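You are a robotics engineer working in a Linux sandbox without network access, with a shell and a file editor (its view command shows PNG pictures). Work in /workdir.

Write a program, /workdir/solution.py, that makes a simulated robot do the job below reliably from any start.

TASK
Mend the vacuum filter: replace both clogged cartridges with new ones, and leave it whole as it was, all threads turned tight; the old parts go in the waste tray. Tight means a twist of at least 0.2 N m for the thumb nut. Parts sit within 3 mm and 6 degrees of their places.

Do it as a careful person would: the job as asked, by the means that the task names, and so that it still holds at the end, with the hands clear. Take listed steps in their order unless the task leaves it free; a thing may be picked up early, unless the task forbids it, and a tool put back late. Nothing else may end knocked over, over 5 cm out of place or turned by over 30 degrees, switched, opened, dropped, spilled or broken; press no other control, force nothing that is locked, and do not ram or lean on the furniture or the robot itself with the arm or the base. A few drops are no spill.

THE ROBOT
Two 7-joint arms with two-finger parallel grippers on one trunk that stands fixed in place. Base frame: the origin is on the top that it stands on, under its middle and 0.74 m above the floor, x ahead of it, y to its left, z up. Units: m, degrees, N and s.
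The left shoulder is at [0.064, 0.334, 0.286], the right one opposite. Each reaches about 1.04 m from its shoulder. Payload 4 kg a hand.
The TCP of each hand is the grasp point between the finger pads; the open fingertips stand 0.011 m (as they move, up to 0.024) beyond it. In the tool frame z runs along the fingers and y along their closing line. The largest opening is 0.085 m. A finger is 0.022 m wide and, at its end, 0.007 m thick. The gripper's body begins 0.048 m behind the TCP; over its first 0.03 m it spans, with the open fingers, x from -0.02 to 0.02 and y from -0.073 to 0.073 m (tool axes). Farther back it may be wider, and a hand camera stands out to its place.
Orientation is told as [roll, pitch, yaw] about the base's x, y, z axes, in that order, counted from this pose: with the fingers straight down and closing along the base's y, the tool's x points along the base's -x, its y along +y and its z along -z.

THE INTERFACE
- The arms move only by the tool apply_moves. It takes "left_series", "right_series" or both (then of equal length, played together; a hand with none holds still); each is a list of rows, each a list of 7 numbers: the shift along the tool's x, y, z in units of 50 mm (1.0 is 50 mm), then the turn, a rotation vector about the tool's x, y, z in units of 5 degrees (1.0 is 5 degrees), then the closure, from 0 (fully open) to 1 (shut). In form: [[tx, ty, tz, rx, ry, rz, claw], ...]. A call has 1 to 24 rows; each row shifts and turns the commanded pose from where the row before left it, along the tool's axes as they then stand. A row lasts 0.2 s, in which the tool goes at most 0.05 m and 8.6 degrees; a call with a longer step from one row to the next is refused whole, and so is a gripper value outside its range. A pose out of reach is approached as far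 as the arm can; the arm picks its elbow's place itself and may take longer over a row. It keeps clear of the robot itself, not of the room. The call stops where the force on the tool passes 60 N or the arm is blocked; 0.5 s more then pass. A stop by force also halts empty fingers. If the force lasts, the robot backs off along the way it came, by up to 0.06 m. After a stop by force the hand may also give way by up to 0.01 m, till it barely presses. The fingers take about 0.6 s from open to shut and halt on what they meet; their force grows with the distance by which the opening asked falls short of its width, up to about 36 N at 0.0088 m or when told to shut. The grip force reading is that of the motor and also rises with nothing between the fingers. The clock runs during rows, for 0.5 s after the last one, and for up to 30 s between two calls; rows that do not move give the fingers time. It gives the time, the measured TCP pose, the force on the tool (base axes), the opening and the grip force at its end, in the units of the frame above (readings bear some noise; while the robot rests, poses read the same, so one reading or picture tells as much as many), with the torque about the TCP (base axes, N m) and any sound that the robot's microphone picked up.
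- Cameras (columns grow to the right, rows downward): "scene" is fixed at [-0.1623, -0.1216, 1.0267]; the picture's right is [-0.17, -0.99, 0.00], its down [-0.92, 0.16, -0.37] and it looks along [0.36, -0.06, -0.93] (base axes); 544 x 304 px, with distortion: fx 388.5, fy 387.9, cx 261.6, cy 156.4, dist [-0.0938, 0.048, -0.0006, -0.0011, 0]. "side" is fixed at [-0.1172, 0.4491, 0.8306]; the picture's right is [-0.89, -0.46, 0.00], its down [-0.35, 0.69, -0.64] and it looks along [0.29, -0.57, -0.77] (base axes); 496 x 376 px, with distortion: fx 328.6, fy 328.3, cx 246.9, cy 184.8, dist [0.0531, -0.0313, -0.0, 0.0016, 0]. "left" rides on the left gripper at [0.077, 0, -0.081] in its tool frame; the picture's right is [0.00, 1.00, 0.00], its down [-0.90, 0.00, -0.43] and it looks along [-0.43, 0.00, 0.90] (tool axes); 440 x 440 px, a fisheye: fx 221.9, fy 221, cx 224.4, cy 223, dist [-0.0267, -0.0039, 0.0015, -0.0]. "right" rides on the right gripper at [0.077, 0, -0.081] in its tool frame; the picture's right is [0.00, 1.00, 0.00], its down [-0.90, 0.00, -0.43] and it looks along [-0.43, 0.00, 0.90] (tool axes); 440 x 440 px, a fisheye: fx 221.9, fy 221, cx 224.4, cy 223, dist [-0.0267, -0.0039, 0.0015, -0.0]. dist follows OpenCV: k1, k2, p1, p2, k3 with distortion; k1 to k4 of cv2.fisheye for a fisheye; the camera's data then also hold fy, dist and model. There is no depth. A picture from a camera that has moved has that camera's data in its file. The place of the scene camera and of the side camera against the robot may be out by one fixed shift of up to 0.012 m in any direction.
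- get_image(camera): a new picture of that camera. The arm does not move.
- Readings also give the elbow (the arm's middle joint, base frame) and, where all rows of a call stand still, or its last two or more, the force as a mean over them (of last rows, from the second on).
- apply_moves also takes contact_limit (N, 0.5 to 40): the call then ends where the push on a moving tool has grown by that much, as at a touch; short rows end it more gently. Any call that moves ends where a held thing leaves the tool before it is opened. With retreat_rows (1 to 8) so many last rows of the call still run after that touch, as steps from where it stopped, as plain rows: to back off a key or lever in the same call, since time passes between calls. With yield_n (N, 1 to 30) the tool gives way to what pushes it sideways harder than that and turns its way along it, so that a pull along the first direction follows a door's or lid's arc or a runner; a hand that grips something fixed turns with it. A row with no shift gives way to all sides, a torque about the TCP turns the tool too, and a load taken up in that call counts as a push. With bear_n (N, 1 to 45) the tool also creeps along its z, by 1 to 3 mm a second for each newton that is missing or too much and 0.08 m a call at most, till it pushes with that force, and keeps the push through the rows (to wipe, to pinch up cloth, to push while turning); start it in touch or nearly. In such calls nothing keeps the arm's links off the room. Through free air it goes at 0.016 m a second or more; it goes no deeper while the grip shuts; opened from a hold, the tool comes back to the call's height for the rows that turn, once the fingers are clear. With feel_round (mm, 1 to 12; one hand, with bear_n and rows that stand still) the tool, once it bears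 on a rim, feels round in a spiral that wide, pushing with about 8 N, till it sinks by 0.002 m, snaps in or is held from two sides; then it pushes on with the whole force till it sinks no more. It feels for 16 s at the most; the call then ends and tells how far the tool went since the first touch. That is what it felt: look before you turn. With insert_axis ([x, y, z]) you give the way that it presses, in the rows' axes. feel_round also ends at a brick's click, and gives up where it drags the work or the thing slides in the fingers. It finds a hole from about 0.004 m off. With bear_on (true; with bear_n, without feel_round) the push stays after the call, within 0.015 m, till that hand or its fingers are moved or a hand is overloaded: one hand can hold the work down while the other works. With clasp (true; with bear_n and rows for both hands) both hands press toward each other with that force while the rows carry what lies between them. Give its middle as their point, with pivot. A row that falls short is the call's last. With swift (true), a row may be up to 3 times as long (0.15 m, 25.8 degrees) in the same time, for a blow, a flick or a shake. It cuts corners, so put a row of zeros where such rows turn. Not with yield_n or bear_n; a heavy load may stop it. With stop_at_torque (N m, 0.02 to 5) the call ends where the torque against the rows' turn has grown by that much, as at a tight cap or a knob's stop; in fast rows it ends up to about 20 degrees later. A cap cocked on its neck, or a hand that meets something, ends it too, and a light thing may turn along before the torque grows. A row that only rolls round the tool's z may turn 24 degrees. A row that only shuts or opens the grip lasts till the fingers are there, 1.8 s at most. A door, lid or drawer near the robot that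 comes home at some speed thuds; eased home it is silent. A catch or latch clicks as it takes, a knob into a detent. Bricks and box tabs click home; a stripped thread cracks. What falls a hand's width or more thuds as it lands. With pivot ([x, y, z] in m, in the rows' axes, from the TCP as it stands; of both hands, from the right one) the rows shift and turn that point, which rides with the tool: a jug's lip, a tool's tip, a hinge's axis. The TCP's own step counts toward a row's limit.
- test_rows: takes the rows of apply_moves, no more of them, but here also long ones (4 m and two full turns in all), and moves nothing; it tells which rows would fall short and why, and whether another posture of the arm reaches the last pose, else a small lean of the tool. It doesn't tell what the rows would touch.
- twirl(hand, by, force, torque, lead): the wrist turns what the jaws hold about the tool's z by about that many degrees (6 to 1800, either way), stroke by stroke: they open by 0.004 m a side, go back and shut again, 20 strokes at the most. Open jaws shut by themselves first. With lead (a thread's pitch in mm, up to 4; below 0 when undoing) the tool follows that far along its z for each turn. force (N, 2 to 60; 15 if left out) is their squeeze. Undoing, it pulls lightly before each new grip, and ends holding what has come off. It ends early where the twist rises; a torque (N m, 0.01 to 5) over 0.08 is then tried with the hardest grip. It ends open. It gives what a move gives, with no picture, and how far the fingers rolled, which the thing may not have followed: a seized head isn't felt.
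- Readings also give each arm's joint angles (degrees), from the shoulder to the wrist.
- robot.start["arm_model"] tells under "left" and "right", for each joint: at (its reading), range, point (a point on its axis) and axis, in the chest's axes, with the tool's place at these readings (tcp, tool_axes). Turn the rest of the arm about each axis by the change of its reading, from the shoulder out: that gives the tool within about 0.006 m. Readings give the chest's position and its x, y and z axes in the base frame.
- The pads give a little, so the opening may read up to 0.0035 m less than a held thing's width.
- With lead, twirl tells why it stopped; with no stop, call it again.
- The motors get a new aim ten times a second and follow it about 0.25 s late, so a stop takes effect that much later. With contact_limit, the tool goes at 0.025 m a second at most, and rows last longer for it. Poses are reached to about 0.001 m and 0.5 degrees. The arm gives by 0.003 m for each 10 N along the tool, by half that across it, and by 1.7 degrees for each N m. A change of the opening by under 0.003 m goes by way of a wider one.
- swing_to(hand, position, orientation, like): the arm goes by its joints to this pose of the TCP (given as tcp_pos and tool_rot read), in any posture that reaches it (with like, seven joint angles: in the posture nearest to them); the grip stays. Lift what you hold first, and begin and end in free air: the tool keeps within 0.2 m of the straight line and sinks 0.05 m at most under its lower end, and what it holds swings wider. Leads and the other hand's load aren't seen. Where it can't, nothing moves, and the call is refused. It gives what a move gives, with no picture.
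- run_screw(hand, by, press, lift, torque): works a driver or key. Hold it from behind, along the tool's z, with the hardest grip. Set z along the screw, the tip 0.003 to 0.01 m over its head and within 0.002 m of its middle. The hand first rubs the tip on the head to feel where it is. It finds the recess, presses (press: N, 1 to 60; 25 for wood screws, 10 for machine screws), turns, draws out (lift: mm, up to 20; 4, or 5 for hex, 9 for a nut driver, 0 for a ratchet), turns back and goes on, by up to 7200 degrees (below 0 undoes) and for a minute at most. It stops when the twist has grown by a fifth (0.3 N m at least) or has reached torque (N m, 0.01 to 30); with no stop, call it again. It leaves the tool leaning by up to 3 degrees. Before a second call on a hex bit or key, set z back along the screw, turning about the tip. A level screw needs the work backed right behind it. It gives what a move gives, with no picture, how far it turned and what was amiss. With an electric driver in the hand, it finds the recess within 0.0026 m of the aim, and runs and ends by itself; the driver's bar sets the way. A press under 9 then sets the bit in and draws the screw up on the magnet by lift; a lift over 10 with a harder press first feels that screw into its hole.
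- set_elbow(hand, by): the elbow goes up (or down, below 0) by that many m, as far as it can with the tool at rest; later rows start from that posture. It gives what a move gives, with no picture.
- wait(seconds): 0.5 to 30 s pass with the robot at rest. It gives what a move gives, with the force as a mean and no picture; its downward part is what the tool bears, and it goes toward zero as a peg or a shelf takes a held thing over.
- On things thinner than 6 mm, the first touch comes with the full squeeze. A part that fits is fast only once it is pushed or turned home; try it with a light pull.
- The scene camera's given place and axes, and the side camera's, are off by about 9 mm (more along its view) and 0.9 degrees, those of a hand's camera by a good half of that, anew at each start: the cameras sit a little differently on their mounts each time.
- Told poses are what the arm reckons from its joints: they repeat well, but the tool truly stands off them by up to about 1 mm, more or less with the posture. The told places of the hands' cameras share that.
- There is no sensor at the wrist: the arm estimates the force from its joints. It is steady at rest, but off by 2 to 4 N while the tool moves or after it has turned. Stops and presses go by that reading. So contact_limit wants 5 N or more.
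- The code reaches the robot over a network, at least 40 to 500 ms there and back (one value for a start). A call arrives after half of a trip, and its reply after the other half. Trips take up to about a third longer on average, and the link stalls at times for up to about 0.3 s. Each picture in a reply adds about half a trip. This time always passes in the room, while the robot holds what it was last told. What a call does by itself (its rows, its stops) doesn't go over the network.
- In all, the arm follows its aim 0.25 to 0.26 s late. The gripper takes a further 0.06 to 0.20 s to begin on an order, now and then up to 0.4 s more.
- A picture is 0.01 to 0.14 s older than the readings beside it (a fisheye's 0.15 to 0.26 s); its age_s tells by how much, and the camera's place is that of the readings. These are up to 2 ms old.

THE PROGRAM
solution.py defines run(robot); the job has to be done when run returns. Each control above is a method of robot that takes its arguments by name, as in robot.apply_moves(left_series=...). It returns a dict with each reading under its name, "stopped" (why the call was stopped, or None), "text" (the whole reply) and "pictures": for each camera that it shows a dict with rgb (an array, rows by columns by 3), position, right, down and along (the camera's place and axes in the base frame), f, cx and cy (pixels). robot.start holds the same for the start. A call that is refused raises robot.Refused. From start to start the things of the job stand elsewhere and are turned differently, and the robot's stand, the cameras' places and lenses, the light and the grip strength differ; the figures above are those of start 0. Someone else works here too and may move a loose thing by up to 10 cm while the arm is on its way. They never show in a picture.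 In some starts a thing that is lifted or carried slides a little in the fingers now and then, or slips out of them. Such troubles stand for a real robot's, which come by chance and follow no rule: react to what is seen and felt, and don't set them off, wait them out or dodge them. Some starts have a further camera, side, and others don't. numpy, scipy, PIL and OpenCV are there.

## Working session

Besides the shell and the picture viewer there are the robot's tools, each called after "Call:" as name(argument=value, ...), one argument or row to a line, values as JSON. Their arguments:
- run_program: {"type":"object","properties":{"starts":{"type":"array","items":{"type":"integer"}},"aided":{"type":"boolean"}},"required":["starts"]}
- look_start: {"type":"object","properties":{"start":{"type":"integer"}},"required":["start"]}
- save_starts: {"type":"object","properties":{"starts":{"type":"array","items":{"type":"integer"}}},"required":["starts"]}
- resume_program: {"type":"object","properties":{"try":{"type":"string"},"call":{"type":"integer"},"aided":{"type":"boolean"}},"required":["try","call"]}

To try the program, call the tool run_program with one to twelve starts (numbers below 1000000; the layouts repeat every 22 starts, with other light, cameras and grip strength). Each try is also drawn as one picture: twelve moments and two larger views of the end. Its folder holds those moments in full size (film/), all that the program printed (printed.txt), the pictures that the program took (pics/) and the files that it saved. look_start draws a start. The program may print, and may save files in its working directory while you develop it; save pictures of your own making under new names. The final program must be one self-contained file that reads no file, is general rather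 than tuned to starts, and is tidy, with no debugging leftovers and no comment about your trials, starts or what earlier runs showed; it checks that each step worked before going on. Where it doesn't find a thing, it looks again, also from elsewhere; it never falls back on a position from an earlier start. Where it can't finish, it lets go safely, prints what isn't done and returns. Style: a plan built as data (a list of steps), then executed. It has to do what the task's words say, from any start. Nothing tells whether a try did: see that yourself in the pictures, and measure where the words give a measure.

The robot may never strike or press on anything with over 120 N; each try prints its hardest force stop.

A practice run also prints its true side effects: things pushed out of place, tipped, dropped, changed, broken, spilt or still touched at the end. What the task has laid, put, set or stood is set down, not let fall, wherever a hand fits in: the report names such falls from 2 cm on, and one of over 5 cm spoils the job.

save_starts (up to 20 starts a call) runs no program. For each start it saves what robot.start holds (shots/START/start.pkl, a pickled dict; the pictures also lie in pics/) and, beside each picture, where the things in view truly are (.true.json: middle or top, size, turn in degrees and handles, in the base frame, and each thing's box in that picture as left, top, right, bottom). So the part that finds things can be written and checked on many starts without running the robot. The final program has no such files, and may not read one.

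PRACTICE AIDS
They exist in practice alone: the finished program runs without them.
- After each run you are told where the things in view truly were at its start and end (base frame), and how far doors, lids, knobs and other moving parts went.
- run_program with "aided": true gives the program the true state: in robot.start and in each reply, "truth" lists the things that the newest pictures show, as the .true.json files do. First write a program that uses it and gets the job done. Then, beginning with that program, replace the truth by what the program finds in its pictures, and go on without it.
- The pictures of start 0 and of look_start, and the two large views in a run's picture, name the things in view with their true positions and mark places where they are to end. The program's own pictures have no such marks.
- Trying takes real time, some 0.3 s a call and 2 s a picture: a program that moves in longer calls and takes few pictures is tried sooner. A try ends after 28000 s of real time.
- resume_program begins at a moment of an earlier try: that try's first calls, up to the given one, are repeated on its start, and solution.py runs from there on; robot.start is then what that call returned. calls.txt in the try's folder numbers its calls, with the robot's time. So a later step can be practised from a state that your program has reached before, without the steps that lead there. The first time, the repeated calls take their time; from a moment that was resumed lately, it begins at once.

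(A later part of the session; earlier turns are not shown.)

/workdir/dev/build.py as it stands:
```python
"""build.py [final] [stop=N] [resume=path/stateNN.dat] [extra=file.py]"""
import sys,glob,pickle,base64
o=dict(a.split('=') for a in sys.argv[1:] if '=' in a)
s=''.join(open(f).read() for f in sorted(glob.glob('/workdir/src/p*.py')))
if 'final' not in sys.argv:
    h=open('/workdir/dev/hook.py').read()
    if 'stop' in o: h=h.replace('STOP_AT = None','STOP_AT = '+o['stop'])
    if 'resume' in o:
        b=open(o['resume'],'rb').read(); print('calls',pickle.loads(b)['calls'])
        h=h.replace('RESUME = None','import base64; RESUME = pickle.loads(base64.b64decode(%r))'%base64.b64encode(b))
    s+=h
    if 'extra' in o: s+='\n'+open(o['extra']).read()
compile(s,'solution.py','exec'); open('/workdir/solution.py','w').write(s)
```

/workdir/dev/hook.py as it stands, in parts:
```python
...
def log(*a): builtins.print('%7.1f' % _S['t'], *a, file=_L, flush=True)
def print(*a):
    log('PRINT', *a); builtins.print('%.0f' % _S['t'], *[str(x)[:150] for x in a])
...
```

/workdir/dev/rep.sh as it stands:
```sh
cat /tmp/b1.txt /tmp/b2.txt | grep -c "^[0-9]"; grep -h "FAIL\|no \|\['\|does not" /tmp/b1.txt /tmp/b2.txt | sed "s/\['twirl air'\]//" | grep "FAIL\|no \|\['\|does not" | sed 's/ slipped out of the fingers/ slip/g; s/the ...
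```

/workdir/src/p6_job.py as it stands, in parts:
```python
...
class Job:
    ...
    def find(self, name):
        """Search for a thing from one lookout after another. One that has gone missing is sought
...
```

Call:
resume_program(
  try="027_start206",
  call=655,
  aided=true,
)

```text
start 206: the program crashed; ended at 1228 s after 0 calls; force stops 0; side effects: twin nut is still touched; picture: runs/032_start206/film.png
truly, at the start (base frame, m): filter manifold middle [0.16, 0.051, 0.058], turned -110.0 degrees; new cartridge middle [0.01, -0.117, 0.028], turned -118.0 degrees; filter bowl middle [0.174, 0.091, 0.064], turned -110.0 degrees; new cartridge middle [0.013, -0.23, 0.028], turned -105.0 degrees; filter bowl middle [0.145, 0.012, 0.064], turned -110.0 degrees; filter yoke middle [0.16, 0.051, 0.104], turned -110.0 degrees; thumb nut middle [0.192, 0.139, 0.119], turned -110.0 degrees; thumb nut middle [0.128, -0.037, 0.119], turned -110.0 degrees; clogged cartridge middle [0.174, 0.091, 0.063], turned -110.0 degrees; clogged cartridge middle [0.145, 0.012, 0.063], turned -110.0 degrees; waste tray top [0.225, 0.345, 0.004], turned -90.0 degrees; leaflet middle [0.413, 0.105, 0.133], turned -87.0 degrees; door lever middle [0.464, 0.811, 0.281], turned to -0.0 degrees (shut 0.0, open 40.0); waste tray middle [0.225, 0.345, 0.015], turned -90.0 degrees
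truly, at the end (base frame, m): filter manifold middle [0.159, 0.047, 0.058], turned -110.0 degrees; new cartridge middle [0.145, 0.008, 0.063], turned -162.0 degrees; filter bowl middle [0.173, 0.087, 0.064], turned -94.0 degrees; new cartridge middle [0.173, 0.087, 0.063], turned -149.0 degrees; filter bowl middle [0.145, 0.008, 0.064], turned -139.0 degrees; filter yoke middle [0.159, 0.047, 0.104], turned -110.0 degrees; thumb nut middle [0.069, 0.144, 0.009], turned -174.0 degrees; thumb nut middle [0.127, -0.041, 0.125], turned -134.0 degrees; clogged cartridge middle [0.224, 0.386, 0.032], turned -65.0 degrees; clogged cartridge middle [0.224, 0.307, 0.032], turned -66.0 degrees; waste tray top [0.225, 0.345, 0.004], turned -90.0 degrees; leaflet middle [0.413, 0.105, 0.133], turned -87.0 degrees; brown mailer left inner wall middle [-0.019, -0.857, 0.002], turned to 0.0 degrees (shut 90.0, open 0.0); brown mailer left wall top middle [-0.019, -0.884, 0.002], turned to -0.0 degrees (shut 90.0, open 0.0); waste tray middle [0.225, 0.345, 0.015], turned -90.0 degrees; brown mailer left outer wall middle [-0.019, -0.912, 0.002], turned to -0.0 degrees (shut 90.0, open 0.0)
truly, parts that move: door lever turns from 0 (shut) to 40 (open) degrees: -0 at the start, -0 to -0 on the way, -0 at the end; brown mailer left inner wall turns from 90 (shut) to 0 (open) degrees: 0 at the start, 0 to 0 on the way, 0 at the end; brown mailer left back ear turns from 90 (shut) to 0 (open) degrees: 0 at the start, 0 to 0 on the way, 0 at the end; brown mailer left wall top turns from 90 (shut) to 0 (open) degrees: -0 at the start, -0 to -0 on the way, -0 at the end; brown mailer left outer wall turns from 90 (shut) to 0 (open) degrees: -0 at the start, -0 to -0 on the way, -0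 at the end
t/tools/robot_link.py", line 74, in <module>
          ~~~~~~~~~~~~~~^^^^^^^^^^^^^^^
  File "<frozen runpy>", line 294, in run_path
  File "<frozen runpy>", line 98, in _run_module_code
  File "<frozen runpy>", line 88, in _run_code
  File "solution.py", line 1753, in <module>
    AM={"left": {"at": [-25.27, 2.34, 9.82, 88.93, -0.36, 88.84, -144.94], "range": [[-175.0, 175.0], [-126.0, 126.0], [-175.0, 175.0], [2.0, 145.0], [-175.0, 175.0], [-117.0, 117.0], [-175.0, 175.0]], "point": [[0.06, 0.33, -0.1283], [0.0577, 0.3349, 0.0], [0.0627, 0.3443, 0.2102], [0.0742, 0.3427, 0.4204], [0.2483, 0.4573, 0.4159], [0.3351, 0.5181, 0.4136], [0.3349, 0.5179, 0.2461]], "axis": [[0.0, 0.0, -1.0], [-0.4269, 0.9043, 0.0], [0.0369, 0.0174, 0.9992], [-0.5748, 0.8183, 0.007], [0.818, 0.5748, -0.0216], [-0.5749, 0.8182, 0.0006], [-0.0015, -0.0003, -1.0]], "slides": [false, false, false, false, false, false, false], "tcp": [0.3347, 0.5178, 0.1041], "tool_axes": [[-1.0, -0.0006, 0.0015], [-0.0006, 1.0, -0.0003], [-0.0015, -0.0003, -1.0]]}, "right": {"at": [46.83, 21.07, 0.33, 77.86, -0.11, 81.13, 133.46], "range": [[-175.0, 175.0], [-126.0, 126.0], [-175.0, 175.0], [2.0, 145.0], [-175.0, 175.0], [-117.0, 117.0], [-175.0, 175.0]], "point": [[0.06, -0.33, -0.1283], [0.0639, -0.3337, 0.0], [0.1203, -0.2829, 0.1964], [0.1674, -0.2233, 0.3927], [0.3045, -0.0696, 0.3603], [0.3764, 0.0065, 0.3439], [0.3762, 0.0065, 0.1764]], "axis": [[0.0, 0.0, 1.0], [-0.7294, 0.6841, 0.0], [-0.2459, -0.2622, -0.9331], [-0.7257, 0.688, -0.0021], [-0.6799, -0.7167, 0.1552], [-0.7255, 0.6883, -0.0001], [0.0006, 0.0008, 1.0]], "slides": [false, false, false, false, false, false, false], "tcp": [0.3761, 0.0064, 0.0344], "tool_axes": [[-1.0, 0.0006, 0.0006], [0.0006, 1.0, -0.0008], [-0.0006, -0.0008, -1.0]]}}
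                                                                                                                                                                                                                                                                                                                                                                                                                                                                                                                                                                                                       ^^^^^
NameError: name 'false' is not defined. Did you mean: 'False'?
```

```bash
cd /workdir/dev; sed -i 's/^AM=%s/false=False; AM=%s/' mkx.py; python3 mkx.py 8 left "nut 1"
```

```text
(no output)
```

Call:
resume_program(
  try="027_start206",
  call=655,
  aided=true,
)

```text
start 206: the program ran to its end; ended at 1327 s after 50 calls; force stops 0; side effects: none; picture: runs/033_start206/film.png
truly, at the start (base frame, m): filter manifold middle [0.16, 0.051, 0.058], turned -110.0 degrees; new cartridge middle [0.01, -0.117, 0.028], turned -118.0 degrees; filter bowl middle [0.174, 0.091, 0.064], turned -110.0 degrees; new cartridge middle [0.013, -0.23, 0.028], turned -105.0 degrees; filter bowl middle [0.145, 0.012, 0.064], turned -110.0 degrees; filter yoke middle [0.16, 0.051, 0.104], turned -110.0 degrees; thumb nut middle [0.192, 0.139, 0.119], turned -110.0 degrees; thumb nut middle [0.128, -0.037, 0.119], turned -110.0 degrees; clogged cartridge middle [0.174, 0.091, 0.063], turned -110.0 degrees; clogged cartridge middle [0.145, 0.012, 0.063], turned -110.0 degrees; waste tray top [0.225, 0.345, 0.004], turned -90.0 degrees; leaflet middle [0.413, 0.105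, 0.133], turned -87.0 degrees; door lever middle [0.464, 0.811, 0.281], turned to -0.0 degrees (shut 0.0, open 40.0); waste tray middle [0.225, 0.345, 0.015], turned -90.0 degrees
truly, at the end (base frame, m): filter manifold middle [0.164, 0.063, 0.058], turned -112.0 degrees; new cartridge middle [0.148, 0.024, 0.063], turned -164.0 degrees; filter bowl middle [0.179, 0.102, 0.064], turned -96.0 degrees; new cartridge middle [0.179, 0.102, 0.063], turned -151.0 degrees; filter bowl middle [0.148, 0.024, 0.064], turned -141.0 degrees; filter yoke middle [0.163, 0.063, 0.104], turned -112.0 degrees; thumb nut middle [0.069, 0.144, 0.009], turned -174.0 degrees; thumb nut middle [0.129, -0.024, 0.12], turned 166.0 degrees; clogged cartridge middle [0.224, 0.386, 0.032], turned -65.0 degrees; clogged cartridge middle [0.224, 0.307, 0.032], turned -66.0 degrees; waste tray top [0.225, 0.345, 0.004], turned -90.0 degrees; leaflet middle [0.413, 0.105, 0.133], turned -87.0 degrees; waste tray middle [0.225, 0.345, 0.015], turned -90.0 degrees; brown mailer left inner wall middle [-0.019, -0.857, 0.002], turned to 0.0 degrees (shut 90.0, open 0.0); brown mailer left wall top middle [-0.019, -0.884, 0.002], turned to -0.0 degrees (shut 90.0, open 0.0); brown mailer left outer wall middle [-0.019, -0.912, 0.002], turned to -0.0 degrees (shut 90.0, open 0.0)
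truly, parts that move: door lever turns from 0 (shut) to 40 (open) degrees: -0 at the start, -0 to -0 on the way, -0 at the end; brown mailer left inner wall turns from 90 (shut) to 0 (open) degrees: 0 at the start, 0 to 0 on the way, 0 at the end; brown mailer left wall top turns from 90 (shut) to 0 (open) degrees: -0 at the start, -0 to -0 on the way, -0 at the end; brown mailer left outer wall turns from 90 (shut) to 0 (open) degrees: -0 at the start, -0 to -0 on the way, -0 at the end
```

```bash
cd /workdir/runs; head -24 033_start206/log.txt | cut -c1-290; grep TRUTH 033_start206/log.txt | cut -c1-200; cd ../dev;  python3 mkx.py 11 right "nut 2"
```

```text
    0.0 TRUTH start hand [ 0.1267 -0.0415  0.1425] 69 stud [ 0.1269 -0.0413] in tool [ 0.6 -0.4] yaw -110.0 0 nut [0.127, -0.041, 0.125] 0
 1237.9    #1 twirl hand=left by=170 lead=1.0 force=20 torque=0.3 -> [0.1331, -0.033, 0.1369] [-1.3, 0.5, 79.4] [-0.7, 0.9, -0.9] [-0.29, -0.23, -0.19] 0.0376 ['fingers rolled: 170.0', 'strokes: 2'] 
 1237.9 TRUTH stroke 170 hand [ 0.1331 -0.033   0.1369] -101 stud [ 0.1294 -0.0409] in tool [8.3 2.6] yaw -109.0 0 nut [0.128, -0.041, 0.124] 0
 1241.2    #2 apply_moves left_series=8 rows [0.0, 0.0, -0.0, 0.0, 0.0, -4.3, 0.56] -> [0.1324, -0.0325, 0.1368] [1.7, -0.2, -108.5] [-0.6, 0.4, -0.5] [-0.08, -0.36, -0.11] 0.0376  
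 1242.1    #3 apply_moves left_series=1 rows [-0.01, 0.02, -0.13, 0.34, 0.04, 0.0, 0.56] -> [0.1344, -0.0327, 0.1441] [-0.3, -0.2, -108.7] [-1.3, -0.4, -1.0] [0.13, -0.33, -0.17] 0.0376  
 1243.0    #4 apply_moves left_series=1 rows [-0.01, -0.01, 0.01, -0.03, 0.02, -0.02, 0.56] -> [0.1328, -0.0337, 0.1441] [0.0, 0.2, -108.6] [0.3, 0.8, -0.1] [-0.11, -0.13, -0.14] 0.0376  
 1244.0    #5 apply_moves left_series=1 rows [0.01, 0.0, 0.01, 0.0, -0.02, -0.01, 0.56] -> [0.1333, -0.0335, 0.1428] [0.0, 0.2, -108.6] [0.7, 0.2, -0.1] [-0.05, -0.02, -0.19] 0.0376  
 1244.8    #6 apply_moves left_series=1 rows [0.0, -0.0, -0.01, 0.0, -0.02, -0.01, 0.56] -> [0.1326, -0.0327, 0.1434] [0.0, 0.2, -108.6] [1.0, 0.4, -0.2] [-0.04, 0.07, -0.22] 0.0376  
 1246.3    #7 apply_moves left_series=2 rows [0.0, 0.0, 0.0, 0.0, 0.0, 0.0, 0.74] -> [0.1324, -0.0324, 0.1434] [-0.3, 0.0, -108.5] [-3.2, 2.0, -0.1] [0.02, -0.07, -0.17] 0.026  
 1251.0    #8 apply_moves left_series=14 rows [0.0, 0.0, 0.0, 0.0, 0.0, 4.29, 0.74] -> [0.1346, -0.0287, 0.1419] [0.2, 0.2, -48.0] [4.8, 10.2, -0.2] [0.03, 0.23, -0.04] 0.0253  
 1253.2    #9 apply_moves left_series=2 rows [0.0, 0.0, 0.0, 0.0, 0.0, 0.0, 0.52] -> [0.1347, -0.0288, 0.142] [0.2, 0.2, -48.0] [4.4, -1.5, -0.8] [-0.12, 0.45, -0.16] 0.0412  
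 1253.2 TRUTH stroke 300 hand [ 0.1347 -0.0288  0.142 ] 132 stud [ 0.1431 -0.0364] in tool [-11.3   1.1] yaw -106.0 0 nut [0.142, -0.037, 0.124] 0
 1258.2    #10 apply_moves left_series=14 rows [0.0, 0.0, -0.0, 0.0, 0.0, -4.28, 0.52] -> [0.1345, -0.0343, 0.1431] [0.2, -0.1, -108.2] [3.6, -2.7, 1.2] [-0.1, -0.19, -0.07] 0.0416  
 1259.1    #11 apply_moves left_series=1 rows [0.11, -0.03, 0.01, 0.04, 0.02, 0.0, 0.52] -> [0.1352, -0.0296, 0.143] [0.2, -0.2, -108.3] [3.2, -4.1, -0.1] [-0.01, -0.17, 0.02] 0.0416  
 1260.0    #12 apply_moves left_series=1 rows [0.01, -0.01, 0.0, 0.02, 0.02, -0.01, 0.52] -> [0.135, -0.0296, 0.143] [0.2, -0.2, -108.3] [3.8, -4.1, 0.2] [-0.03, -0.24, 0.01] 0.042  
 1261.0    #13 apply_moves left_series=1 rows [0.01, -0.01, 0.0, 0.02, 0.02, -0.01, 0.52] -> [0.1352, -0.0286, 0.1428] [0.3, -0.2, -108.3] [3.6, -4.4, -0.7] [-0.08, -0.26, 0.03] 0.042  
 1261.9    #14 apply_moves left_series=1 rows [-0.0, -0.0, 0.0, 0.03, 0.02, -0.01, 0.52] -> [0.1352, -0.0284, 0.1425] [-0.3, -0.1, -107.7] [5.4, -2.1, 0.4] [-0.21, -0.26, 0.02] 0.042  
 1263.4    #15 apply_moves left_series=2 rows [0.0, 0.0, 0.0, 0.0, 0.0, 0.0, 0.74] -> [0.1329, -0.0289, 0.142] [-0.4, 0.1, -107.9] [1.1, -3.4, 0.5] [-0.22, -0.12, -0.08] 0.0249  
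 1268.1    #16 apply_moves left_series=14 rows [0.0, 0.0, 0.0, 0.0, 0.0, 4.29, 0.74] -> [0.1307, -0.0226, 0.1407] [0.3, 1.0, -48.4] [1.9, 4.7, 5.8] [-0.22, 0.38, -0.3] 0.0249  
 1270.5    #17 apply_moves left_series=2 rows [0.0, 0.0, 0.0, 0.0, 0.0, 0.0, 0.52] -> [0.1307, -0.0226, 0.1406] [0.3, 1.1, -48.0] [4.0, -0.4, -0.6] [-0.34, 0.14, -0.35] 0.0412  
 1270.5 TRUTH stroke 300 hand [ 0.1307 -0.0226  0.1406] 132 stud [ 0.1339 -0.0263] in tool [-5.3 -0.3] yaw -110.0 0 nut [0.134, -0.026, 0.123] 0
 1275.7    #18 apply_moves left_series=14 rows [0.0, 0.0, -0.0, 0.0, 0.0, -4.28, 0.52] -> [0.1323, -0.0262, 0.1397] [-0.7, 0.2, -109.1] [-1.2, 0.0, -1.0] [-0.05, -0.32, 0.19] 0.0412  
 1276.6    #19 apply_moves left_series=1 rows [0.06, -0.05, -0.04, -0.14, -0.04, 0.0, 0.52] -> [0.1314, -0.0228, 0.1417] [0.0, 0.2, -109.1] [0.9, 1.2, -0.9] [-0.23, -0.04, 0.09] 0.0412  
 1277.4    #20 apply_moves left_series=1 rows [-0.0, -0.01, -0.0, 0.0, -0.02, -0.0, 0.52] -> [0.1303, -0.0227, 0.1418] [0.1, 0.3, -109.1] [0.6, 0.6, -0.2] [-0.13, -0.13, 0.08] 0.0412  
    0.0 TRUTH start hand [ 0.1267 -0.0415  0.1425] 69 stud [ 0.1269 -0.0413] in tool [ 0.6 -0.4] yaw -110.0 0 nut [0.127, -0.041, 0.125] 0
 1237.9 TRUTH stroke 170 hand [ 0.1331 -0.033   0.1369] -101 stud [ 0.1294 -0.0409] in tool [8.3 2.6] yaw -109.0 0 nut [0.128, -0.041, 0.124] 0
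 1253.2 TRUTH stroke 300 hand [ 0.1347 -0.0288  0.142 ] 132 stud [ 0.1431 -0.0364] in tool [-11.3   1.1] yaw -106.0 0 nut [0.142, -0.037, 0.124] 0
 1270.5 TRUTH stroke 300 hand [ 0.1307 -0.0226  0.1406] 132 stud [ 0.1339 -0.0263] in tool [-5.3 -0.3] yaw -110.0 0 nut [0.134, -0.026, 0.123] 0
 1285.1 TRUTH stroke 300 hand [ 0.1307 -0.0224  0.1408] 131 stud [ 0.1303 -0.0258] in tool [-2.2 -2.6] yaw -111.0 0 nut [0.131, -0.025, 0.122] 0
 1301.2 TRUTH stroke 300 hand [ 0.1286 -0.0239  0.1408] 131 stud [ 0.1288 -0.0242] in tool [-0.3  0. ] yaw -112.0 0 nut [0.129, -0.024, 0.121] 0
 1315.6 TRUTH stroke 300 hand [ 0.1285 -0.0238  0.139 ] 131 stud [ 0.1288 -0.0242] in tool [-0.5 -0. ] yaw -112.0 0 nut [0.129, -0.024, 0.121] 0
 1326.4 TRUTH stroke 94 hand [ 0.1285 -0.0238  0.1388] -23 stud [ 0.1288 -0.0242] in tool [0.5 0.2] yaw -112.0 0 nut [0.129, -0.024, 0.12] 0
```

Call:
resume_program(
  try="027_start209",
  call=781,
  aided=true,
)

```text
start 209: the program ran to its end; ended at 1669 s after 82 calls; force stops 0; side effects: none; picture: runs/034_start209/film.png
truly, at the start (base frame, m): filter manifold middle [0.194, 0.139, 0.058], turned -99.0 degrees; new cartridge middle [0.168, -0.141, 0.028], turned -108.0 degrees; filter bowl middle [0.201, 0.181, 0.064], turned -99.0 degrees; new cartridge middle [0.073, -0.224, 0.028], turned -82.0 degrees; filter bowl middle [0.188, 0.098, 0.064], turned -99.0 degrees; filter yoke middle [0.194, 0.139, 0.104], turned -99.0 degrees; thumb nut middle [0.209, 0.232, 0.119], turned -99.0 degrees; thumb nut middle [0.18, 0.047, 0.119], turned -99.0 degrees; clogged cartridge middle [0.201, 0.181, 0.063], turned -99.0 degrees; clogged cartridge middle [0.188, 0.098, 0.063], turned -99.0 degrees; waste tray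 top [0.21, 0.423, 0.004], turned -72.0 degrees; leaflet middle [0.413, 0.145, 0.133], turned -92.0 degrees; waste tray middle [0.21, 0.423, 0.015], turned -72.0 degrees; door lever middle [0.464, 0.861, 0.281], turned to -0.0 degrees (shut 0.0, open 40.0)
truly, at the end (base frame, m): filter manifold middle [0.179, 0.135, 0.058], turned -95.0 degrees; new cartridge middle [0.176, 0.094, 0.063], turned -177.0 degrees; filter bowl middle [0.183, 0.177, 0.064], turned -110.0 degrees; new cartridge middle [0.183, 0.177, 0.063], turned -90.0 degrees; filter bowl middle [0.176, 0.094, 0.064], turned 144.0 degrees; filter yoke middle [0.179, 0.136, 0.104], turned -95.0 degrees; thumb nut middle [0.187, 0.229, 0.12], turned -142.0 degrees; thumb nut middle [0.172, 0.041, 0.12], turned -22.0 degrees; clogged cartridge middle [0.196, 0.462, 0.032], turned -117.0 degrees; clogged cartridge middle [0.22, 0.386, 0.032], turned 49.0 degrees; waste tray top [0.21, 0.423, 0.004], turned -72.0 degrees; waste tray middle [0.21, 0.423, 0.015], turned -72.0 degrees; leaflet middle [0.413, 0.145, 0.133], turned -92.0 degrees
truly, parts that move: door lever turns from 0 (shut) to 40 (open) degrees: -0 at the start, -0 to -0 on the way, -0 at the end; brown mailer left inner wall turns from 90 (shut) to 0 (open) degrees: 0 at the start, 0 to 0 on the way, 0 at the end; brown mailer left wall top turns from 90 (shut) to 0 (open) degrees: -0 at the start, -0 to -0 on the way, -0 at the end; brown mailer left outer wall turns from 90 (shut) to 0 (open) degrees: -0 at the start, -0 to -0 on the way, -0 at the end; brown mailer left front ear turns from 90 (shut) to 0 (open) degrees: -0 at the start, -0 to -0 on the way, -0 at the end
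```

```bash
cd /workdir/runs; head -32 034_start209/log.txt | cut -c1-250; grep TRUTH 034_start209/log.txt | cut -c1-200
```

```text
    0.0 TRUTH start hand [0.1887 0.2286 0.1431] 115 stud [0.1882 0.2286] in tool [-0.1 -0.8] yaw -95.0 0 nut [0.189, 0.229, 0.125] 0
 1540.7    #1 twirl hand=right by=170 lead=1.0 force=20 torque=0.3 -> [0.1854, 0.2267, 0.1365] [-0.3, -0.1, 125.2] [-1.8, 0.5, 1.8] [-0.21, -0.2, -0.18] 0.0376 ['fingers rolled: 170.0', 'strokes: 2'] cpu 0.5
 1540.7 TRUTH stroke 170 hand [0.1854 0.2267 0.1365] -55 stud [0.1882 0.2286] in tool [ 0.1 -3.3] yaw -95.0 0 nut [0.189, 0.229, 0.124] 0
 1544.2    #2 apply_moves right_series=7 rows [0.0, 0.0, -0.0, 0.0, 0.0, -4.06, 0.56] -> [0.1857, 0.2264, 0.137] [0.4, 0.3, -92.7] [-1.7, 1.7, -0.4] [-0.26, -0.03, -0.18] 0.0376  
 1545.2    #3 apply_moves right_series=1 rows [0.01, -0.01, -0.13, 0.08, -0.06, -0.0, 0.56] -> [0.1847, 0.2272, 0.1433] [-0.1, 0.1, -92.8] [-1.5, 1.7, 0.9] [-0.36, -0.1, -0.17] 0.0376  
 1546.3    #4 apply_moves right_series=1 rows [-0.0, 0.01, -0.0, -0.01, -0.01, -0.01, 0.56] -> [0.1849, 0.2271, 0.1429] [-0.1, 0.1, -92.8] [-1.3, 1.9, 0.7] [-0.37, -0.11, -0.12] 0.0376  
 1547.3    #5 apply_moves right_series=1 rows [-0.0, 0.01, -0.01, -0.01, -0.01, -0.01, 0.56] -> [0.1854, 0.2264, 0.1431] [-0.1, 0.1, -92.9] [-1.4, 1.9, 1.2] [-0.41, -0.07, -0.15] 0.0376  
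 1548.3    #6 apply_moves right_series=1 rows [0.0, -0.0, -0.0, -0.01, -0.01, -0.02, 0.56] -> [0.1857, 0.2261, 0.1437] [0.1, -0.4, -92.3] [-1.2, 0.6, 0.7] [-0.23, -0.06, -0.15] 0.0376  
 1549.8    #7 apply_moves right_series=2 rows [0.0, 0.0, 0.0, 0.0, 0.0, 0.0, 0.74] -> [0.1885, 0.2263, 0.1446] [0.3, -0.3, -92.7] [2.3, 0.8, 2.6] [-0.2, -0.14, -0.19] 0.026  
 1552.8    #8 apply_moves right_series=8 rows [0.0, 0.0, 0.0, 0.0, 0.0, 4.18, 0.74] -> [0.1858, 0.2309, 0.1434] [-0.4, -0.7, 100.6] [0.6, 9.7, 1.5] [-0.21, -0.21, -0.03] 0.0248  
 1554.8    #9 apply_moves right_series=2 rows [0.0, 0.0, 0.0, 0.0, 0.0, 0.0, 0.52] -> [0.1858, 0.2309, 0.1433] [-0.4, -0.8, 100.6] [-1.0, 0.4, 0.9] [-0.38, -0.24, -0.05] 0.0416  
 1554.8 TRUTH stroke 167 hand [0.1858 0.2309 0.1433] -79 stud [0.1872 0.2286] in tool [ 2.8 -0.8] yaw -95.0 0 nut [0.187, 0.229, 0.124] 0
 1558.4    #10 apply_moves right_series=8 rows [0.0, 0.0, -0.0, 0.0, 0.0, -4.17, 0.52] -> [0.1861, 0.2266, 0.1422] [0.2, -0.1, -92.8] [-2.1, 0.0, 0.9] [-0.03, -0.45, -0.07] 0.0416  
 1559.4    #11 apply_moves right_series=1 rows [0.09, -0.01, -0.02, 0.04, 0.02, 0.0, 0.52] -> [0.1849, 0.231, 0.1439] [-0.2, -0.3, -92.9] [-2.0, -0.2, 1.5] [-0.04, -0.54, -0.17] 0.0416  
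 1560.4    #12 apply_moves right_series=1 rows [-0.0, 0.01, 0.01, -0.02, 0.03, -0.01, 0.52] -> [0.186, 0.2306, 0.143] [-0.2, -0.3, -92.9] [-2.5, -0.1, 1.1] [-0.11, -0.52, -0.22] 0.0416  
 1562.1    #13 apply_moves right_series=2 rows [0.0, 0.0, 0.0, 0.0, 0.0, 0.0, 0.74] -> [0.1865, 0.2309, 0.1433] [0.3, -0.1, -93.0] [-0.3, 1.3, 1.2] [-0.25, -0.48, -0.23] 0.0268  
 1565.1    #14 apply_moves right_series=8 rows [0.0, 0.0, 0.0, 0.0, 0.0, 4.17, 0.74] -> [0.1864, 0.2286, 0.142] [0.0, 0.4, 100.2] [-2.4, -3.3, 1.6] [-0.46, -0.31, 0.0] 0.0256  
 1566.5    #15 apply_moves right_series=2 rows [0.0, 0.0, 0.0, 0.0, 0.0, 0.0, 0.52] -> [0.1858, 0.2308, 0.1421] [-0.1, 0.0, 100.5] [-3.2, 0.7, 2.7] [-0.21, -0.43, -0.06] 0.0408  
 1566.5 TRUTH stroke 167 hand [0.1858 0.2308 0.1421] -79 stud [0.1872 0.2286] in tool [ 2.4 -0.9] yaw -95.0 0 nut [0.187, 0.229, 0.123] 0
 1570.0    #16 apply_moves right_series=8 rows [0.0, 0.0, -0.0, 0.0, 0.0, -4.17, 0.52] -> [0.187, 0.231, 0.1426] [0.0, 0.2, -92.6] [-0.8, 0.1, -0.2] [-0.23, -0.04, -0.06] 0.0408  
 1571.1    #17 apply_moves right_series=1 rows [-0.0, -0.01, -0.0, -0.0, -0.02, 0.0, 0.52] -> [0.1852, 0.2303, 0.1424] [0.0, 0.2, -92.6] [-0.3, 0.4, 0.5] [-0.2, 0.05, -0.05] 0.0408  
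 1572.1    #18 apply_moves right_series=1 rows [0.01, 0.01, -0.0, -0.0, -0.02, 0.0, 0.52] -> [0.1852, 0.2304, 0.1425] [0.0, 0.2, -92.6] [-0.4, 0.3, 0.3] [-0.19, 0.05, -0.07] 0.0408  
 1573.1    #19 apply_moves right_series=1 rows [0.0, 0.01, -0.0, -0.0, -0.02, 0.0, 0.52] -> [0.186, 0.2309, 0.1426] [0.2, -0.3, -92.6] [-0.8, -0.1, -0.1] [-0.17, -0.06, -0.05] 0.0408  
 1574.7    #20 apply_moves right_series=2 rows [0.0, 0.0, 0.0, 0.0, 0.0, 0.0, 0.74] -> [0.1863, 0.2308, 0.1426] [0.2, -0.3, -92.7] [0.4, 0.0, 0.9] [-0.21, -0.11, -0.08] 0.0268  
 1577.7    #21 apply_moves right_series=8 rows [0.0, 0.0, 0.0, 0.0, 0.0, 4.17, 0.74] -> [0.1868, 0.2275, 0.1409] [0.4, 0.5, 100.2] [-0.3, -8.9, 0.7] [-0.36, 0.05, -0.08] 0.0264  
 1579.5    #22 apply_moves right_series=2 rows [0.0, 0.0, 0.0, 0.0, 0.0, 0.0, 0.52] -> [0.1869, 0.2276, 0.141] [0.4, 0.6, 100.2] [-0.6, 0.4, 0.4] [-0.17, -0.1, 0.0] 0.0408  
 1579.5 TRUTH stroke 167 hand [0.1869 0.2276 0.141 ] -80 stud [0.1872 0.2286] in tool [-1.2 -0.6] yaw -95.0 0 nut [0.187, 0.229, 0.123] 0
 1583.1    #23 apply_moves right_series=8 rows [0.0, 0.0, -0.0, 0.0, 0.0, -4.17, 0.52] -> [0.1864, 0.2317, 0.1414] [-0.2, -0.1, -92.5] [-2.1, 1.9, 0.7] [-0.43, -0.25, -0.29] 0.0408  
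 1584.1    #24 apply_moves right_series=1 rows [-0.08, 0.01, -0.01, -0.04, 0.02, -0.0, 0.52] -> [0.1866, 0.2273, 0.1425] [0.3, 0.0, -92.6] [-2.0, 2.1, 0.6] [-0.47, -0.22, -0.22] 0.0408  
 1585.1    #25 apply_moves right_series=1 rows [0.0, 0.0, 0.0, 0.03, 0.0, -0.01, 0.52] -> [0.1866, 0.2275, 0.1426] [0.2, 0.0, -92.6] [-1.7, 1.8, 0.5] [-0.43, -0.18, -0.25] 0.0408  
 1586.1    #26 apply_moves right_series=1 rows [0.0, 0.0, 0.0, 0.02, 0.0, -0.01, 0.52] -> [0.1869, 0.2277, 0.1426] [-0.2, -0.2, -92.6] [-0.8, 1.7, 0.7] [-0.48, -0.08, -0.31] 0.0408  
 1587.8    #27 apply_moves right_series=2 rows [0.0, 0.0, 0.0, 0.0, 0.0, 0.0, 0.74] -> [0.1861, 0.2274, 0.1423] [-0.1, 0.0, -92.6] [-1.0, 1.6, 0.1] [-0.34, 0.06, -0.29] 0.0268  
    0.0 TRUTH start hand [0.1887 0.2286 0.1431] 115 stud [0.1882 0.2286] in tool [-0.1 -0.8] yaw -95.0 0 nut [0.189, 0.229, 0.125] 0
 1540.7 TRUTH stroke 170 hand [0.1854 0.2267 0.1365] -55 stud [0.1882 0.2286] in tool [ 0.1 -3.3] yaw -95.0 0 nut [0.189, 0.229, 0.124] 0
 1554.8 TRUTH stroke 167 hand [0.1858 0.2309 0.1433] -79 stud [0.1872 0.2286] in tool [ 2.8 -0.8] yaw -95.0 0 nut [0.187, 0.229, 0.124] 0
 1566.5 TRUTH stroke 167 hand [0.1858 0.2308 0.1421] -79 stud [0.1872 0.2286] in tool [ 2.4 -0.9] yaw -95.0 0 nut [0.187, 0.229, 0.123] 0
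 1579.5 TRUTH stroke 167 hand [0.1869 0.2276 0.141 ] -80 stud [0.1872 0.2286] in tool [-1.2 -0.6] yaw -95.0 0 nut [0.187, 0.229, 0.123] 0
 1593.1 TRUTH stroke 167 hand [0.1867 0.2304 0.1412] -80 stud [0.1872 0.2286] in tool [ 2.  -0.2] yaw -95.0 0 nut [0.187, 0.229, 0.122] 0
 1607.7 TRUTH stroke 167 hand [0.187  0.2279 0.1399] -80 stud [0.1872 0.2286] in tool [-0.6 -0.3] yaw -95.0 0 nut [0.187, 0.229, 0.122] 0
 1621.5 TRUTH stroke 168 hand [0.1874 0.2279 0.1408] -80 stud [0.1872 0.2286] in tool [-0.7  0.2] yaw -95.0 0 nut [0.187, 0.229, 0.121] 0
 1631.6 TRUTH stroke 167 hand [0.1865 0.2298 0.1395] -80 stud [0.1872 0.2286] in tool [ 1.6 -0.4] yaw -95.0 0 nut [0.187, 0.229, 0.121] 0
 1644.9 TRUTH stroke 168 hand [0.1868 0.2286 0.1383] -80 stud [0.1872 0.2286] in tool [ 0.1 -0.4] yaw -95.0 0 nut [0.187, 0.229, 0.12] 0
 1657.1 TRUTH stroke 167 hand [0.1873 0.2291 0.1393] -80 stud [0.1872 0.2286] in tool [0.4 0.2] yaw -95.0 0 nut [0.187, 0.229, 0.12] 0
 1668.5 TRUTH stroke 90 hand [0.1873 0.2299 0.1398] -3 stud [0.1872 0.2286] in tool [0.1 1.2] yaw -95.0 0 nut [0.187, 0.229, 0.12] 0
```

```bash
cd /workdir/runs; python3 - <<'E'
import glob,re,numpy as np
D={}
for f in sorted(glob.glob('0[12]*_start*/log.txt')):
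    if int(f[:3])<16: continue
    prev=None
    for l in open(f):
        m=re.search(r'#\d+ (\w+) (.*?)-> \[([^\]]*)\]',l)
        if not m: continue
        p=np.array(eval(m[3]))
        k='twirl'+('-' if 'by=-' in l else '+')+(' off' if 'come off' in l else '') if m[1]=='twirl' else 'feel '+('nut' if p[2]>.138 else 'other') if 'feel_round' in l else None
        if k and prev is not None: D.setdefault(k,[]).append((np.linalg.norm((p-prev)[:2])*1e3,(p-prev)[2]*1e3,l[l.find("['"):][:110]))
        prev=p
for k,v in D.items():
    d=np.array([x[0] for x in v]); print(k,len(d),np.percentile(d,[25,50,75,90,97,100]).round(1),(d>2.5).mean().round(2),(d>3.5).mean().round(2))
for x in D['feel nut'][:60]: print('%.1f %.1f %s'%x,end='' if x[2].endswith('\n') else '\n')
E
sh ../dev/rep.sh
```

```text
twirl- 189 [0.7 1.2 1.9 2.6 3.5 6. ] 0.14 0.03
twirl- off 88 [0.6 1.  1.6 2.4 4.  6.4] 0.09 0.05
feel other 34 [0.9 1.4 1.9 2.3 3.1 3.5] 0.09 0.03
feel nut 78 [ 0.3  1.3  2.7  4.3  6.7 10.2] 0.26 0.18
twirl+ 275 [ 0.5  1.1  1.7  2.7  4.5 12.2] 0.12 0.06
1.6 -0.6 ['the left tool went since the first touch: [0.0, -0.0017, -0.0005]'] 
1.9 -0.4 ['the right tool went since the first touch: [-0.0012, 0.0014, -0.0004]'] 
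6.4 -1.4 ['the left tool went since the first touch: [-0.0065, -0.0001, -0.0013]'] 
2.9 -1.1 ['the right tool went since the first touch: [-0.0009, 0.0028, -0.001]'] 
6.8 -0.4 ['the left tool went since the first touch: [-0.0031, -0.0058, -0.0003]'] 
3.6 -1.3 ['the right tool went since the first touch: [-0.0035, 0.0007, -0.0014]'] 
0.3 -0.8 ['the left tool went since the first touch: [0.0, -0.0002, -0.0007]', 'head pan, tilt: [-17.3, 67.6]', 'stoppe
0.2 -0.1 ['the right tool went since the first touch: [0.0, 0.0002, -0.0001]', 'head pan, tilt: [-17.3, 67.6]', 'stoppe
0.4 -0.1 ['the left tool went since the first touch: [-0.0001, -0.0004, -0.0001]', 'stopped in row 5 (left hand): it sa
3.4 -0.5 ['the right tool went since the first touch: [0.0035, 0.0001, -0.0005]'] 
1.7 -1.0 ['the left tool went since the first touch: [0.0007, -0.0017, -0.001]'] 
6.2 -1.7 ['the right tool went since the first touch: [-0.006, -0.0012, -0.0016]'] 
1.2 -1.1 ['the left tool went since the first touch: [0.0001, -0.0012, -0.0012]'] 
3.1 0.0 ['the right tool went since the first touch: [-0.003, 0.0009, -0.0001]', 'stopped in row 5 (right hand): it sa
1.3 -0.7 ['the left tool went since the first touch: [0.0011, 0.0, -0.0004]'] 
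0.1 -0.4 ['the right tool went since the first touch: [0.0, -0.0002, -0.0004]', 'stopped in row 5 (right hand): it sank
1.6 -0.6 ['the left tool went since the first touch: [-0.0001, -0.0015, -0.0004]'] 
3.6 -0.6 ['the right tool went since the first touch: [0.0035, -0.0001, -0.0005]'] 
2.1 -1.3 ['the left tool went since the first touch: [0.0019, -0.001, -0.0009]'] 
0.1 -0.6 ['the right tool went since the first touch: [0.0, -0.0001, -0.0002]', 'stopped in row 5 (right hand): it sank
0.9 0.2 ['the left tool went since the first touch: [-0.0006, -0.0007, 0.0001]', 'stopped in row 5 (left hand): it san
0.3 -0.3 ['the right tool went since the first touch: [-0.0002, 0.0001, -0.0003]'] 
0.9 -1.3 ['the left tool went since the first touch: [-0.0005, -0.0005, -0.0013]'] 
2.2 -0.1 ['the right tool went since the first touch: [0.0019, 0.0009, -0.0003]'] 
1.5 -0.9 ['the left tool went since the first touch: [0.0012, -0.0008, -0.0008]'] 
0.2 -0.4 ['the right tool went since the first touch: [-0.0001, -0.0002, -0.0003]', 'stopped in row 5 (right hand): it 
0.7 -0.9 ['the left tool went since the first touch: [-0.0007, 0.0004, -0.0006]'] 
0.3 -0.1 ['the right tool went since the first touch: [0.0001, 0.0003, 0.0]', 'stopped in row 5 (right hand): it sank a
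0.1 -0.6 ['the left tool went since the first touch: [-0.0003, -0.0003, -0.0007]'] 
1.7 -1.0 ['the right tool went since the first touch: [-0.0008, 0.0015, -0.0012]'] 
2.1 -1.3 ['the left tool went since the first touch: [-0.002, -0.0007, -0.0011]'] 
0.6 -0.4 ['the right tool went since the first touch: [-0.0004, -0.0003, -0.0003]', 'stopped in row 5 (right hand): it 
0.3 -0.5 ['the right tool went since the first touch: [-0.0001, -0.0001, -0.0005]', 'stopped in row 5 (right hand): it 
3.6 -0.4 ['the right tool went since the first touch: [0.0035, 0.0008, -0.0005]'] 
2.0 -1.4 ['the left tool went since the first touch: [-0.0018, -0.001, -0.0011]'] 
4.2 -1.2 ['the right tool went since the first touch: [-0.0035, -0.0025, -0.0009]'] 
4.0 -1.4 ['the left tool went since the first touch: [-0.0039, 0.0007, -0.0012]'] 
2.9 -0.9 ['the right tool went since the first touch: [-0.001, 0.0029, -0.0009]'] 
1.0 -0.4 ['the left tool went since the first touch: [-0.001, 0.0001, -0.0002]', 'stopped in row 5 (left hand): it sank
0.2 0.0 ['the right tool went since the first touch: [-0.0001, -0.0002, 0.0]', 'stopped in row 5 (right hand): it sank
0.3 -0.4 ['the right tool went since the first touch: [0.0, -0.0003, -0.0005]', 'stopped in row 5 (right hand): it sank
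5.2 -0.4 ['the right tool went since the first touch: [0.0046, 0.0016, -0.0004]'] 
0.1 -0.1 ['the left tool went since the first touch: [-0.0002, 0.0, -0.0001]', 'stopped in row 5 (left hand): it sank a
0.6 -0.7 ['the right tool went since the first touch: [-0.0005, 0.0001, -0.0008]', 'stopped in row 5 (right hand): it s
0.2 -0.4 ['the right tool went since the first touch: [0.0, -0.0002, -0.0003]', 'stopped in row 5 (right hand): it sank
4.5 -0.8 ['the right tool went since the first touch: [-0.0033, 0.0029, -0.0008]'] 
0.1 -0.2 ['the left tool went since the first touch: [-0.0001, -0.0001, -0.0002]', 'stopped in row 5 (left hand): it sa
1.0 0.0 ['the right tool went since the first touch: [0.0003, 0.0006, -0.0002]', 'stopped in row 5 (right hand): it sa
3.2 -0.6 ['the left tool went since the first touch: [-0.0028, -0.0015, -0.0002]'] 
1.4 -0.6 ['the right tool went since the first touch: [-0.0015, 0.0002, -0.0006]', 'stopped in row 5 (right hand): it s
0.4 -0.2 ['the left tool went since the first touch: [0.0003, 0.0002, -0.0002]', 'head pan, tilt: [33.4, 62.3]', 'stopp
0.4 -0.4 ['the right tool went since the first touch: [-0.0003, -0.0002, -0.0003]', 'head pan, tilt: [33.4, 62.3]', 'st
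2.3 -1.4 ['the left tool went since the first touch: [-0.0006, -0.0021, -0.0012]'] 
0.2 -0.1 ['the right tool went since the first touch: [0.0, 0.0001, -0.0001]', 'stopped in row 5 (right hand): it sank 
1.6 -1.0 ['the left tool went since the first touch: [-0.0011, 0.001, -0.001]'] 
1.1 0.3 ['the right tool went since the first touch: [-0.001, 0.0001, 0.0006]', 'stopped in row 5 (right hand): it san
5.9 -0.6 ['the right tool went since the first touch: [-0.0049, -0.0035, -0.0005]'] 
0.7 -1.0 ['the right tool went since the first touch: [0.0007, -0.0003, -0.0011]'] 
0.4 -0.5 ['the left tool went since the first touch: [-0.0002, 0.0001, -0.0006]', 'stopped in row 5 (left hand): it san
2.2 -0.6 ['the right tool went since the first touch: [-0.0015, -0.0013, -0.0007]'] 
243
0 18 OK takes 6 cpu 20 [dropped bowl 2 [0.251 0.119 0.028] 90 ]; bowl 2 slip; 2x NOHAND bowl 2 
0 20 OK takes 4 cpu 31 [dropped nut 1 [ 0.061 -0.067 0.014] 90 ]; nut 1 slip; NOHAND nut 1 
0 21 OK takes 4 cpu 29 [dropped nut 2 [ 0.091 -0.128 0.016] 58 ]; nut 2 slip; miss nut 2; NOHAND nut 2 
2 8 OK takes 3 cpu 28 [dropped nut 1 [0.09 0.18 0.014] 90 ]; nut 1 slip; NOHAND nut 1 
2 9 OK takes 3 cpu 26 [dropped nut 2 [0.239 0.143 0.014] 90 ]; nut 2 slip; miss nut 2; NOHAND nut 2 
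2 13 OK takes 5 cpu 22 [dropped old c 1 [ 0.211 -0.003 0.019] 90 ]; old c 1 slip; miss old c 1; NOHAND old c 1; old c 1 mv 
2 16 OK takes 5 cpu 29 [dropped new c 2 [ 0.395 -0.321 0.019] 90 ]; new c 2 slip; 2x NOHAND new c 2 
2 17 OK takes 3 cpu 19 [dropped bowl 1 [0.18 0.002 0.028] 90 ]; bowl 1 slip; NOHAND bowl 1 
2 20 FAIL takes 1 cpu 94 [dropped nut 1 [0.046 0.049 0.009] 0 ]; nut 1 slip; 11x NOHAND nut 1 
3 10 OK takes 3 cpu 19 [dropped yoke [0.26 0.232 0.006] 0 ]; yoke slip; miss yoke; 2x NOHAND yoke 
3 12 OK takes 5 cpu 21 [dropped bowl 2 [0.199 0.152 0.028] 90 ]; bowl 2 slip; miss bowl 2; NOHAND nut 2; NOHAND bowl 2 
3 18 OK takes 3 cpu 25 [dropped bowl 2 [ 0.232 -0.27 0.028] 90 ]; bowl 2 slip; NOHAND nut 1; NOHAND bowl 2 
3 20 OK takes 2 cpu 112 [dropped nut 1 [ 0.073 -0.069 0.009] 0 ]; nut 1 slip; 10x NOHAND nut 1 
4 9 OK takes 2 cpu 41 [dropped nut 2 [0.215 0.147 0.014] 90 ]; nut 2 slip; miss nut 2; NOHAND nut 2 
4 11 OK takes 2 cpu 27 [dropped bowl 1 [0.086 0.011 0.034] 0 ]; bowl 1 slip; 5x NOHAND bowl 1 
4 13 OK takes 6 cpu 59 [dropped old c 1 [0.082 0.063 0.019] 90 ]; old c 1 slip; 3x NOHAND old c 1 
4 19 OK takes 2 cpu 17 [dropped yoke [0.333 0.27 0.006] 0 ]; yoke slip; NOHAND yoke 
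5 11 OK takes 5 cpu 25 [dropped bowl 1 [0.089 0.116 0.028] 90 ]; bowl 1 slip; miss bowl 1; 2x NOHAND bowl 1 
5 12 FAIL takes 56 cpu 253 [dropped bowl 2 [0.101 0.059 0.034] 180 ]; bowl 2 slip; 11x bowl 2 does not get to the bench 
5 13 OK takes 5 cpu 25 [dropped old c 1 [0.086 0.007 0.019] 90 ]; old c 1 slip; miss old c 1; NOHAND old c 1 
5 21 OK takes 4 cpu 20 [dropped nut 2 [0.184 0.236 0.014] 90 ]; nut 2 slip; miss nut 2; NOHAND nut 2 
6 14 OK takes 6 cpu 27 [dropped old c 2 [0.184 0.076 0.019] 90 ]; old c 2 slip; miss old c 2; 3x NOHAND old c 2 
6 15 OK takes 3 cpu 17 [dropped new c 1 [-0.014 -0.238 0.019] 90 ]; new c 1 slip; NOHAND new c 1 
7 8 OK takes 3 cpu 33 [dropped nut 1 [ 0.133 -0.117 0.014] 90 ]; nut 1 slip; NOHAND nut 1 
7 10 OK takes 3 cpu 30 [dropped yoke [ 0.255 -0.092 0.006] 0 ]; yoke slip; miss yoke; 5x NOHAND yoke 
7 11 OK takes 5 cpu 19 [dropped bowl 1 [ 0.091 -0.08 0.028] 90 ]; bowl 1 slip; miss bowl 1; 2x NOHAND bowl 1 
8 12 OK takes 5 cpu 10 [dropped bowl 2 [0.272 0.045 0.028] 90 ]; bowl 2 slip; miss bowl 2; NOHAND bowl 2 
8 15 OK takes 4 cpu 24 [dropped new c 1 [ 0.019 -0.088 0.019] 90 ]; new c 1 slip; NOHAND new c 1 
8 18 OK takes 5 cpu 17 [dropped bowl 2 [ 0.211 -0.063 0.028] 90 ]; bowl 2 slip; 3x NOHAND bowl 2 
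9 19 FAIL takes 1 cpu 62 [dropped yoke [0.112 0.109 0.006] 0 ]; yoke slip; 11x NOHAND yoke 
11 12 OK takes 3 cpu 9 [dropped bowl 2 [0.259 0.303 0.028] 90 ]; bowl 2 slip; NOHAND bowl 2 
11 14 OK takes 4 cpu 25 [dropped old c 2 [0.28 0.166 0.019] 90 ]; old c 2 slip; NOHAND old c 2 
11 19 OK takes 3 cpu 12 [dropped yoke [ 0.354 -0.198 0.006] 0 ]; yoke slip; NOHAND yoke 
12 9 OK takes 4 cpu 65 [dropped nut 2 [0.134 0.284 0.009] 180 ]; nut 2 slip; miss nut 2; NOHAND nut 2 
12 10 OK takes 2 cpu 21 [dropped yoke [0.224 0.266 0.006] 0 ]; yoke slip; miss yoke; 2x NOHAND yoke; tray mv 
12 14 OK takes 4 cpu 24 [dropped old c 2 [0.343 0.398 0.019] 90 ]; old c 2 slip; NOHAND old c 2 
13 10 OK takes 3 cpu 9 [dropped yoke [ 0.339 -0.103 0.006] 0 ]; yoke slip; NOHAND yoke 
13 18 OK takes 5 cpu 37 [dropped bowl 2 [ 0.267 -0.042 0.028] 90 ]; bowl 2 slip; 2x NOHAND bowl 2 
14 10 OK takes 2 cpu 15 [dropped yoke [0.13 0.041 0.006] 0 ]; yoke slip; NOHAND yoke 
14 11 FAIL takes 11 cpu 201 [dropped bowl 1 [ 0.248 -0.054 0.028] 90 ]; bowl 1 slip; miss bowl 1; nut 1 mv; 9x miss bowl 1 ['hand-bowl 1@take/take_up/open_to']
14 12 OK takes 3 cpu 23 [dropped bowl 2 [0.079 0.067 0.028] 90 ]; bowl 2 slip; 2x NOHAND bowl 2 
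14 13 OK takes 5 cpu 48 [dropped old c 1 [ 0.08 -0.083 0.019] 90 ]; old c 1 slip; NOHAND old c 1; tray mv 
15 10 FAIL takes 1 cpu 34 [dropped yoke [0.056 0.019 0.006] 0 ]; yoke slip; miss yoke; 10x NOHAND yoke 
15 19 FAIL takes 1 cpu 58 [dropped yoke [0.079 0.034 0.006] 0 ]; yoke slip; miss yoke; 10x NOHAND yoke 
15 21 OK takes 4 cpu 30 [dropped nut 2 [0.299 0.186 0.014] 90 ]; nut 2 slip; NOHAND nut 2 
16 12 FAIL takes 1 cpu 20 [dropped bowl 2 [0.084 0.001 0.028] 90 ]; bowl 2 slip; 11x NOHAND bowl 2 
16 13 OK takes 5 cpu 15 [dropped old c 1 [ 0.266 -0.018 0.019] 90 ]; old c 1 slip; NOHAND old c 1 
16 20 OK takes 4 cpu 22 [dropped nut 1 [ 0.219 -0.229 0.014] 90 ]; nut 1 slip; NOHAND nut 1 
17 10 FAIL takes 1 cpu 59 [dropped yoke [0.076 0.025 0.006] 0 ]; yoke slip; 11x NOHAND yoke 
18 10 OK takes 3 cpu 14 [dropped yoke [0.212 0.215 0.006] 0 ]; yoke slip; miss yoke; 2x NOHAND yoke 
18 12 OK takes 5 cpu 13 [dropped bowl 2 [0.205 0.213 0.028] 90 ]; bowl 2 slip; miss bowl 2; 3x NOHAND bowl 2 
18 17 OK takes 5 cpu 26 [dropped bowl 1 [ 0.136 -0.071 0.028] 90 ]; bowl 1 slip; miss bowl 1; NOHAND bowl 1 
19 10 OK takes 2 cpu 17 [dropped yoke [0.075 0.062 0.006] 0 ]; yoke slip; 3x NOHAND yoke 
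20 10 FAIL takes 2 cpu 45 [dropped yoke [0.19 0.151 0.006] 0 ]; yoke slip; 11x NOHAND yoke 
20 11 OK takes 5 cpu 9 [dropped bowl 1 [ 0.049 -0.148 0.028] 90 ]; bowl 1 slip; miss bowl 1; NOHAND bowl 1 
20 15 OK takes 3 cpu 9 [dropped new c 1 [-0.023 -0.305 0.028] 0 ]; new c 1 slip; NOHAND new c 2 
```

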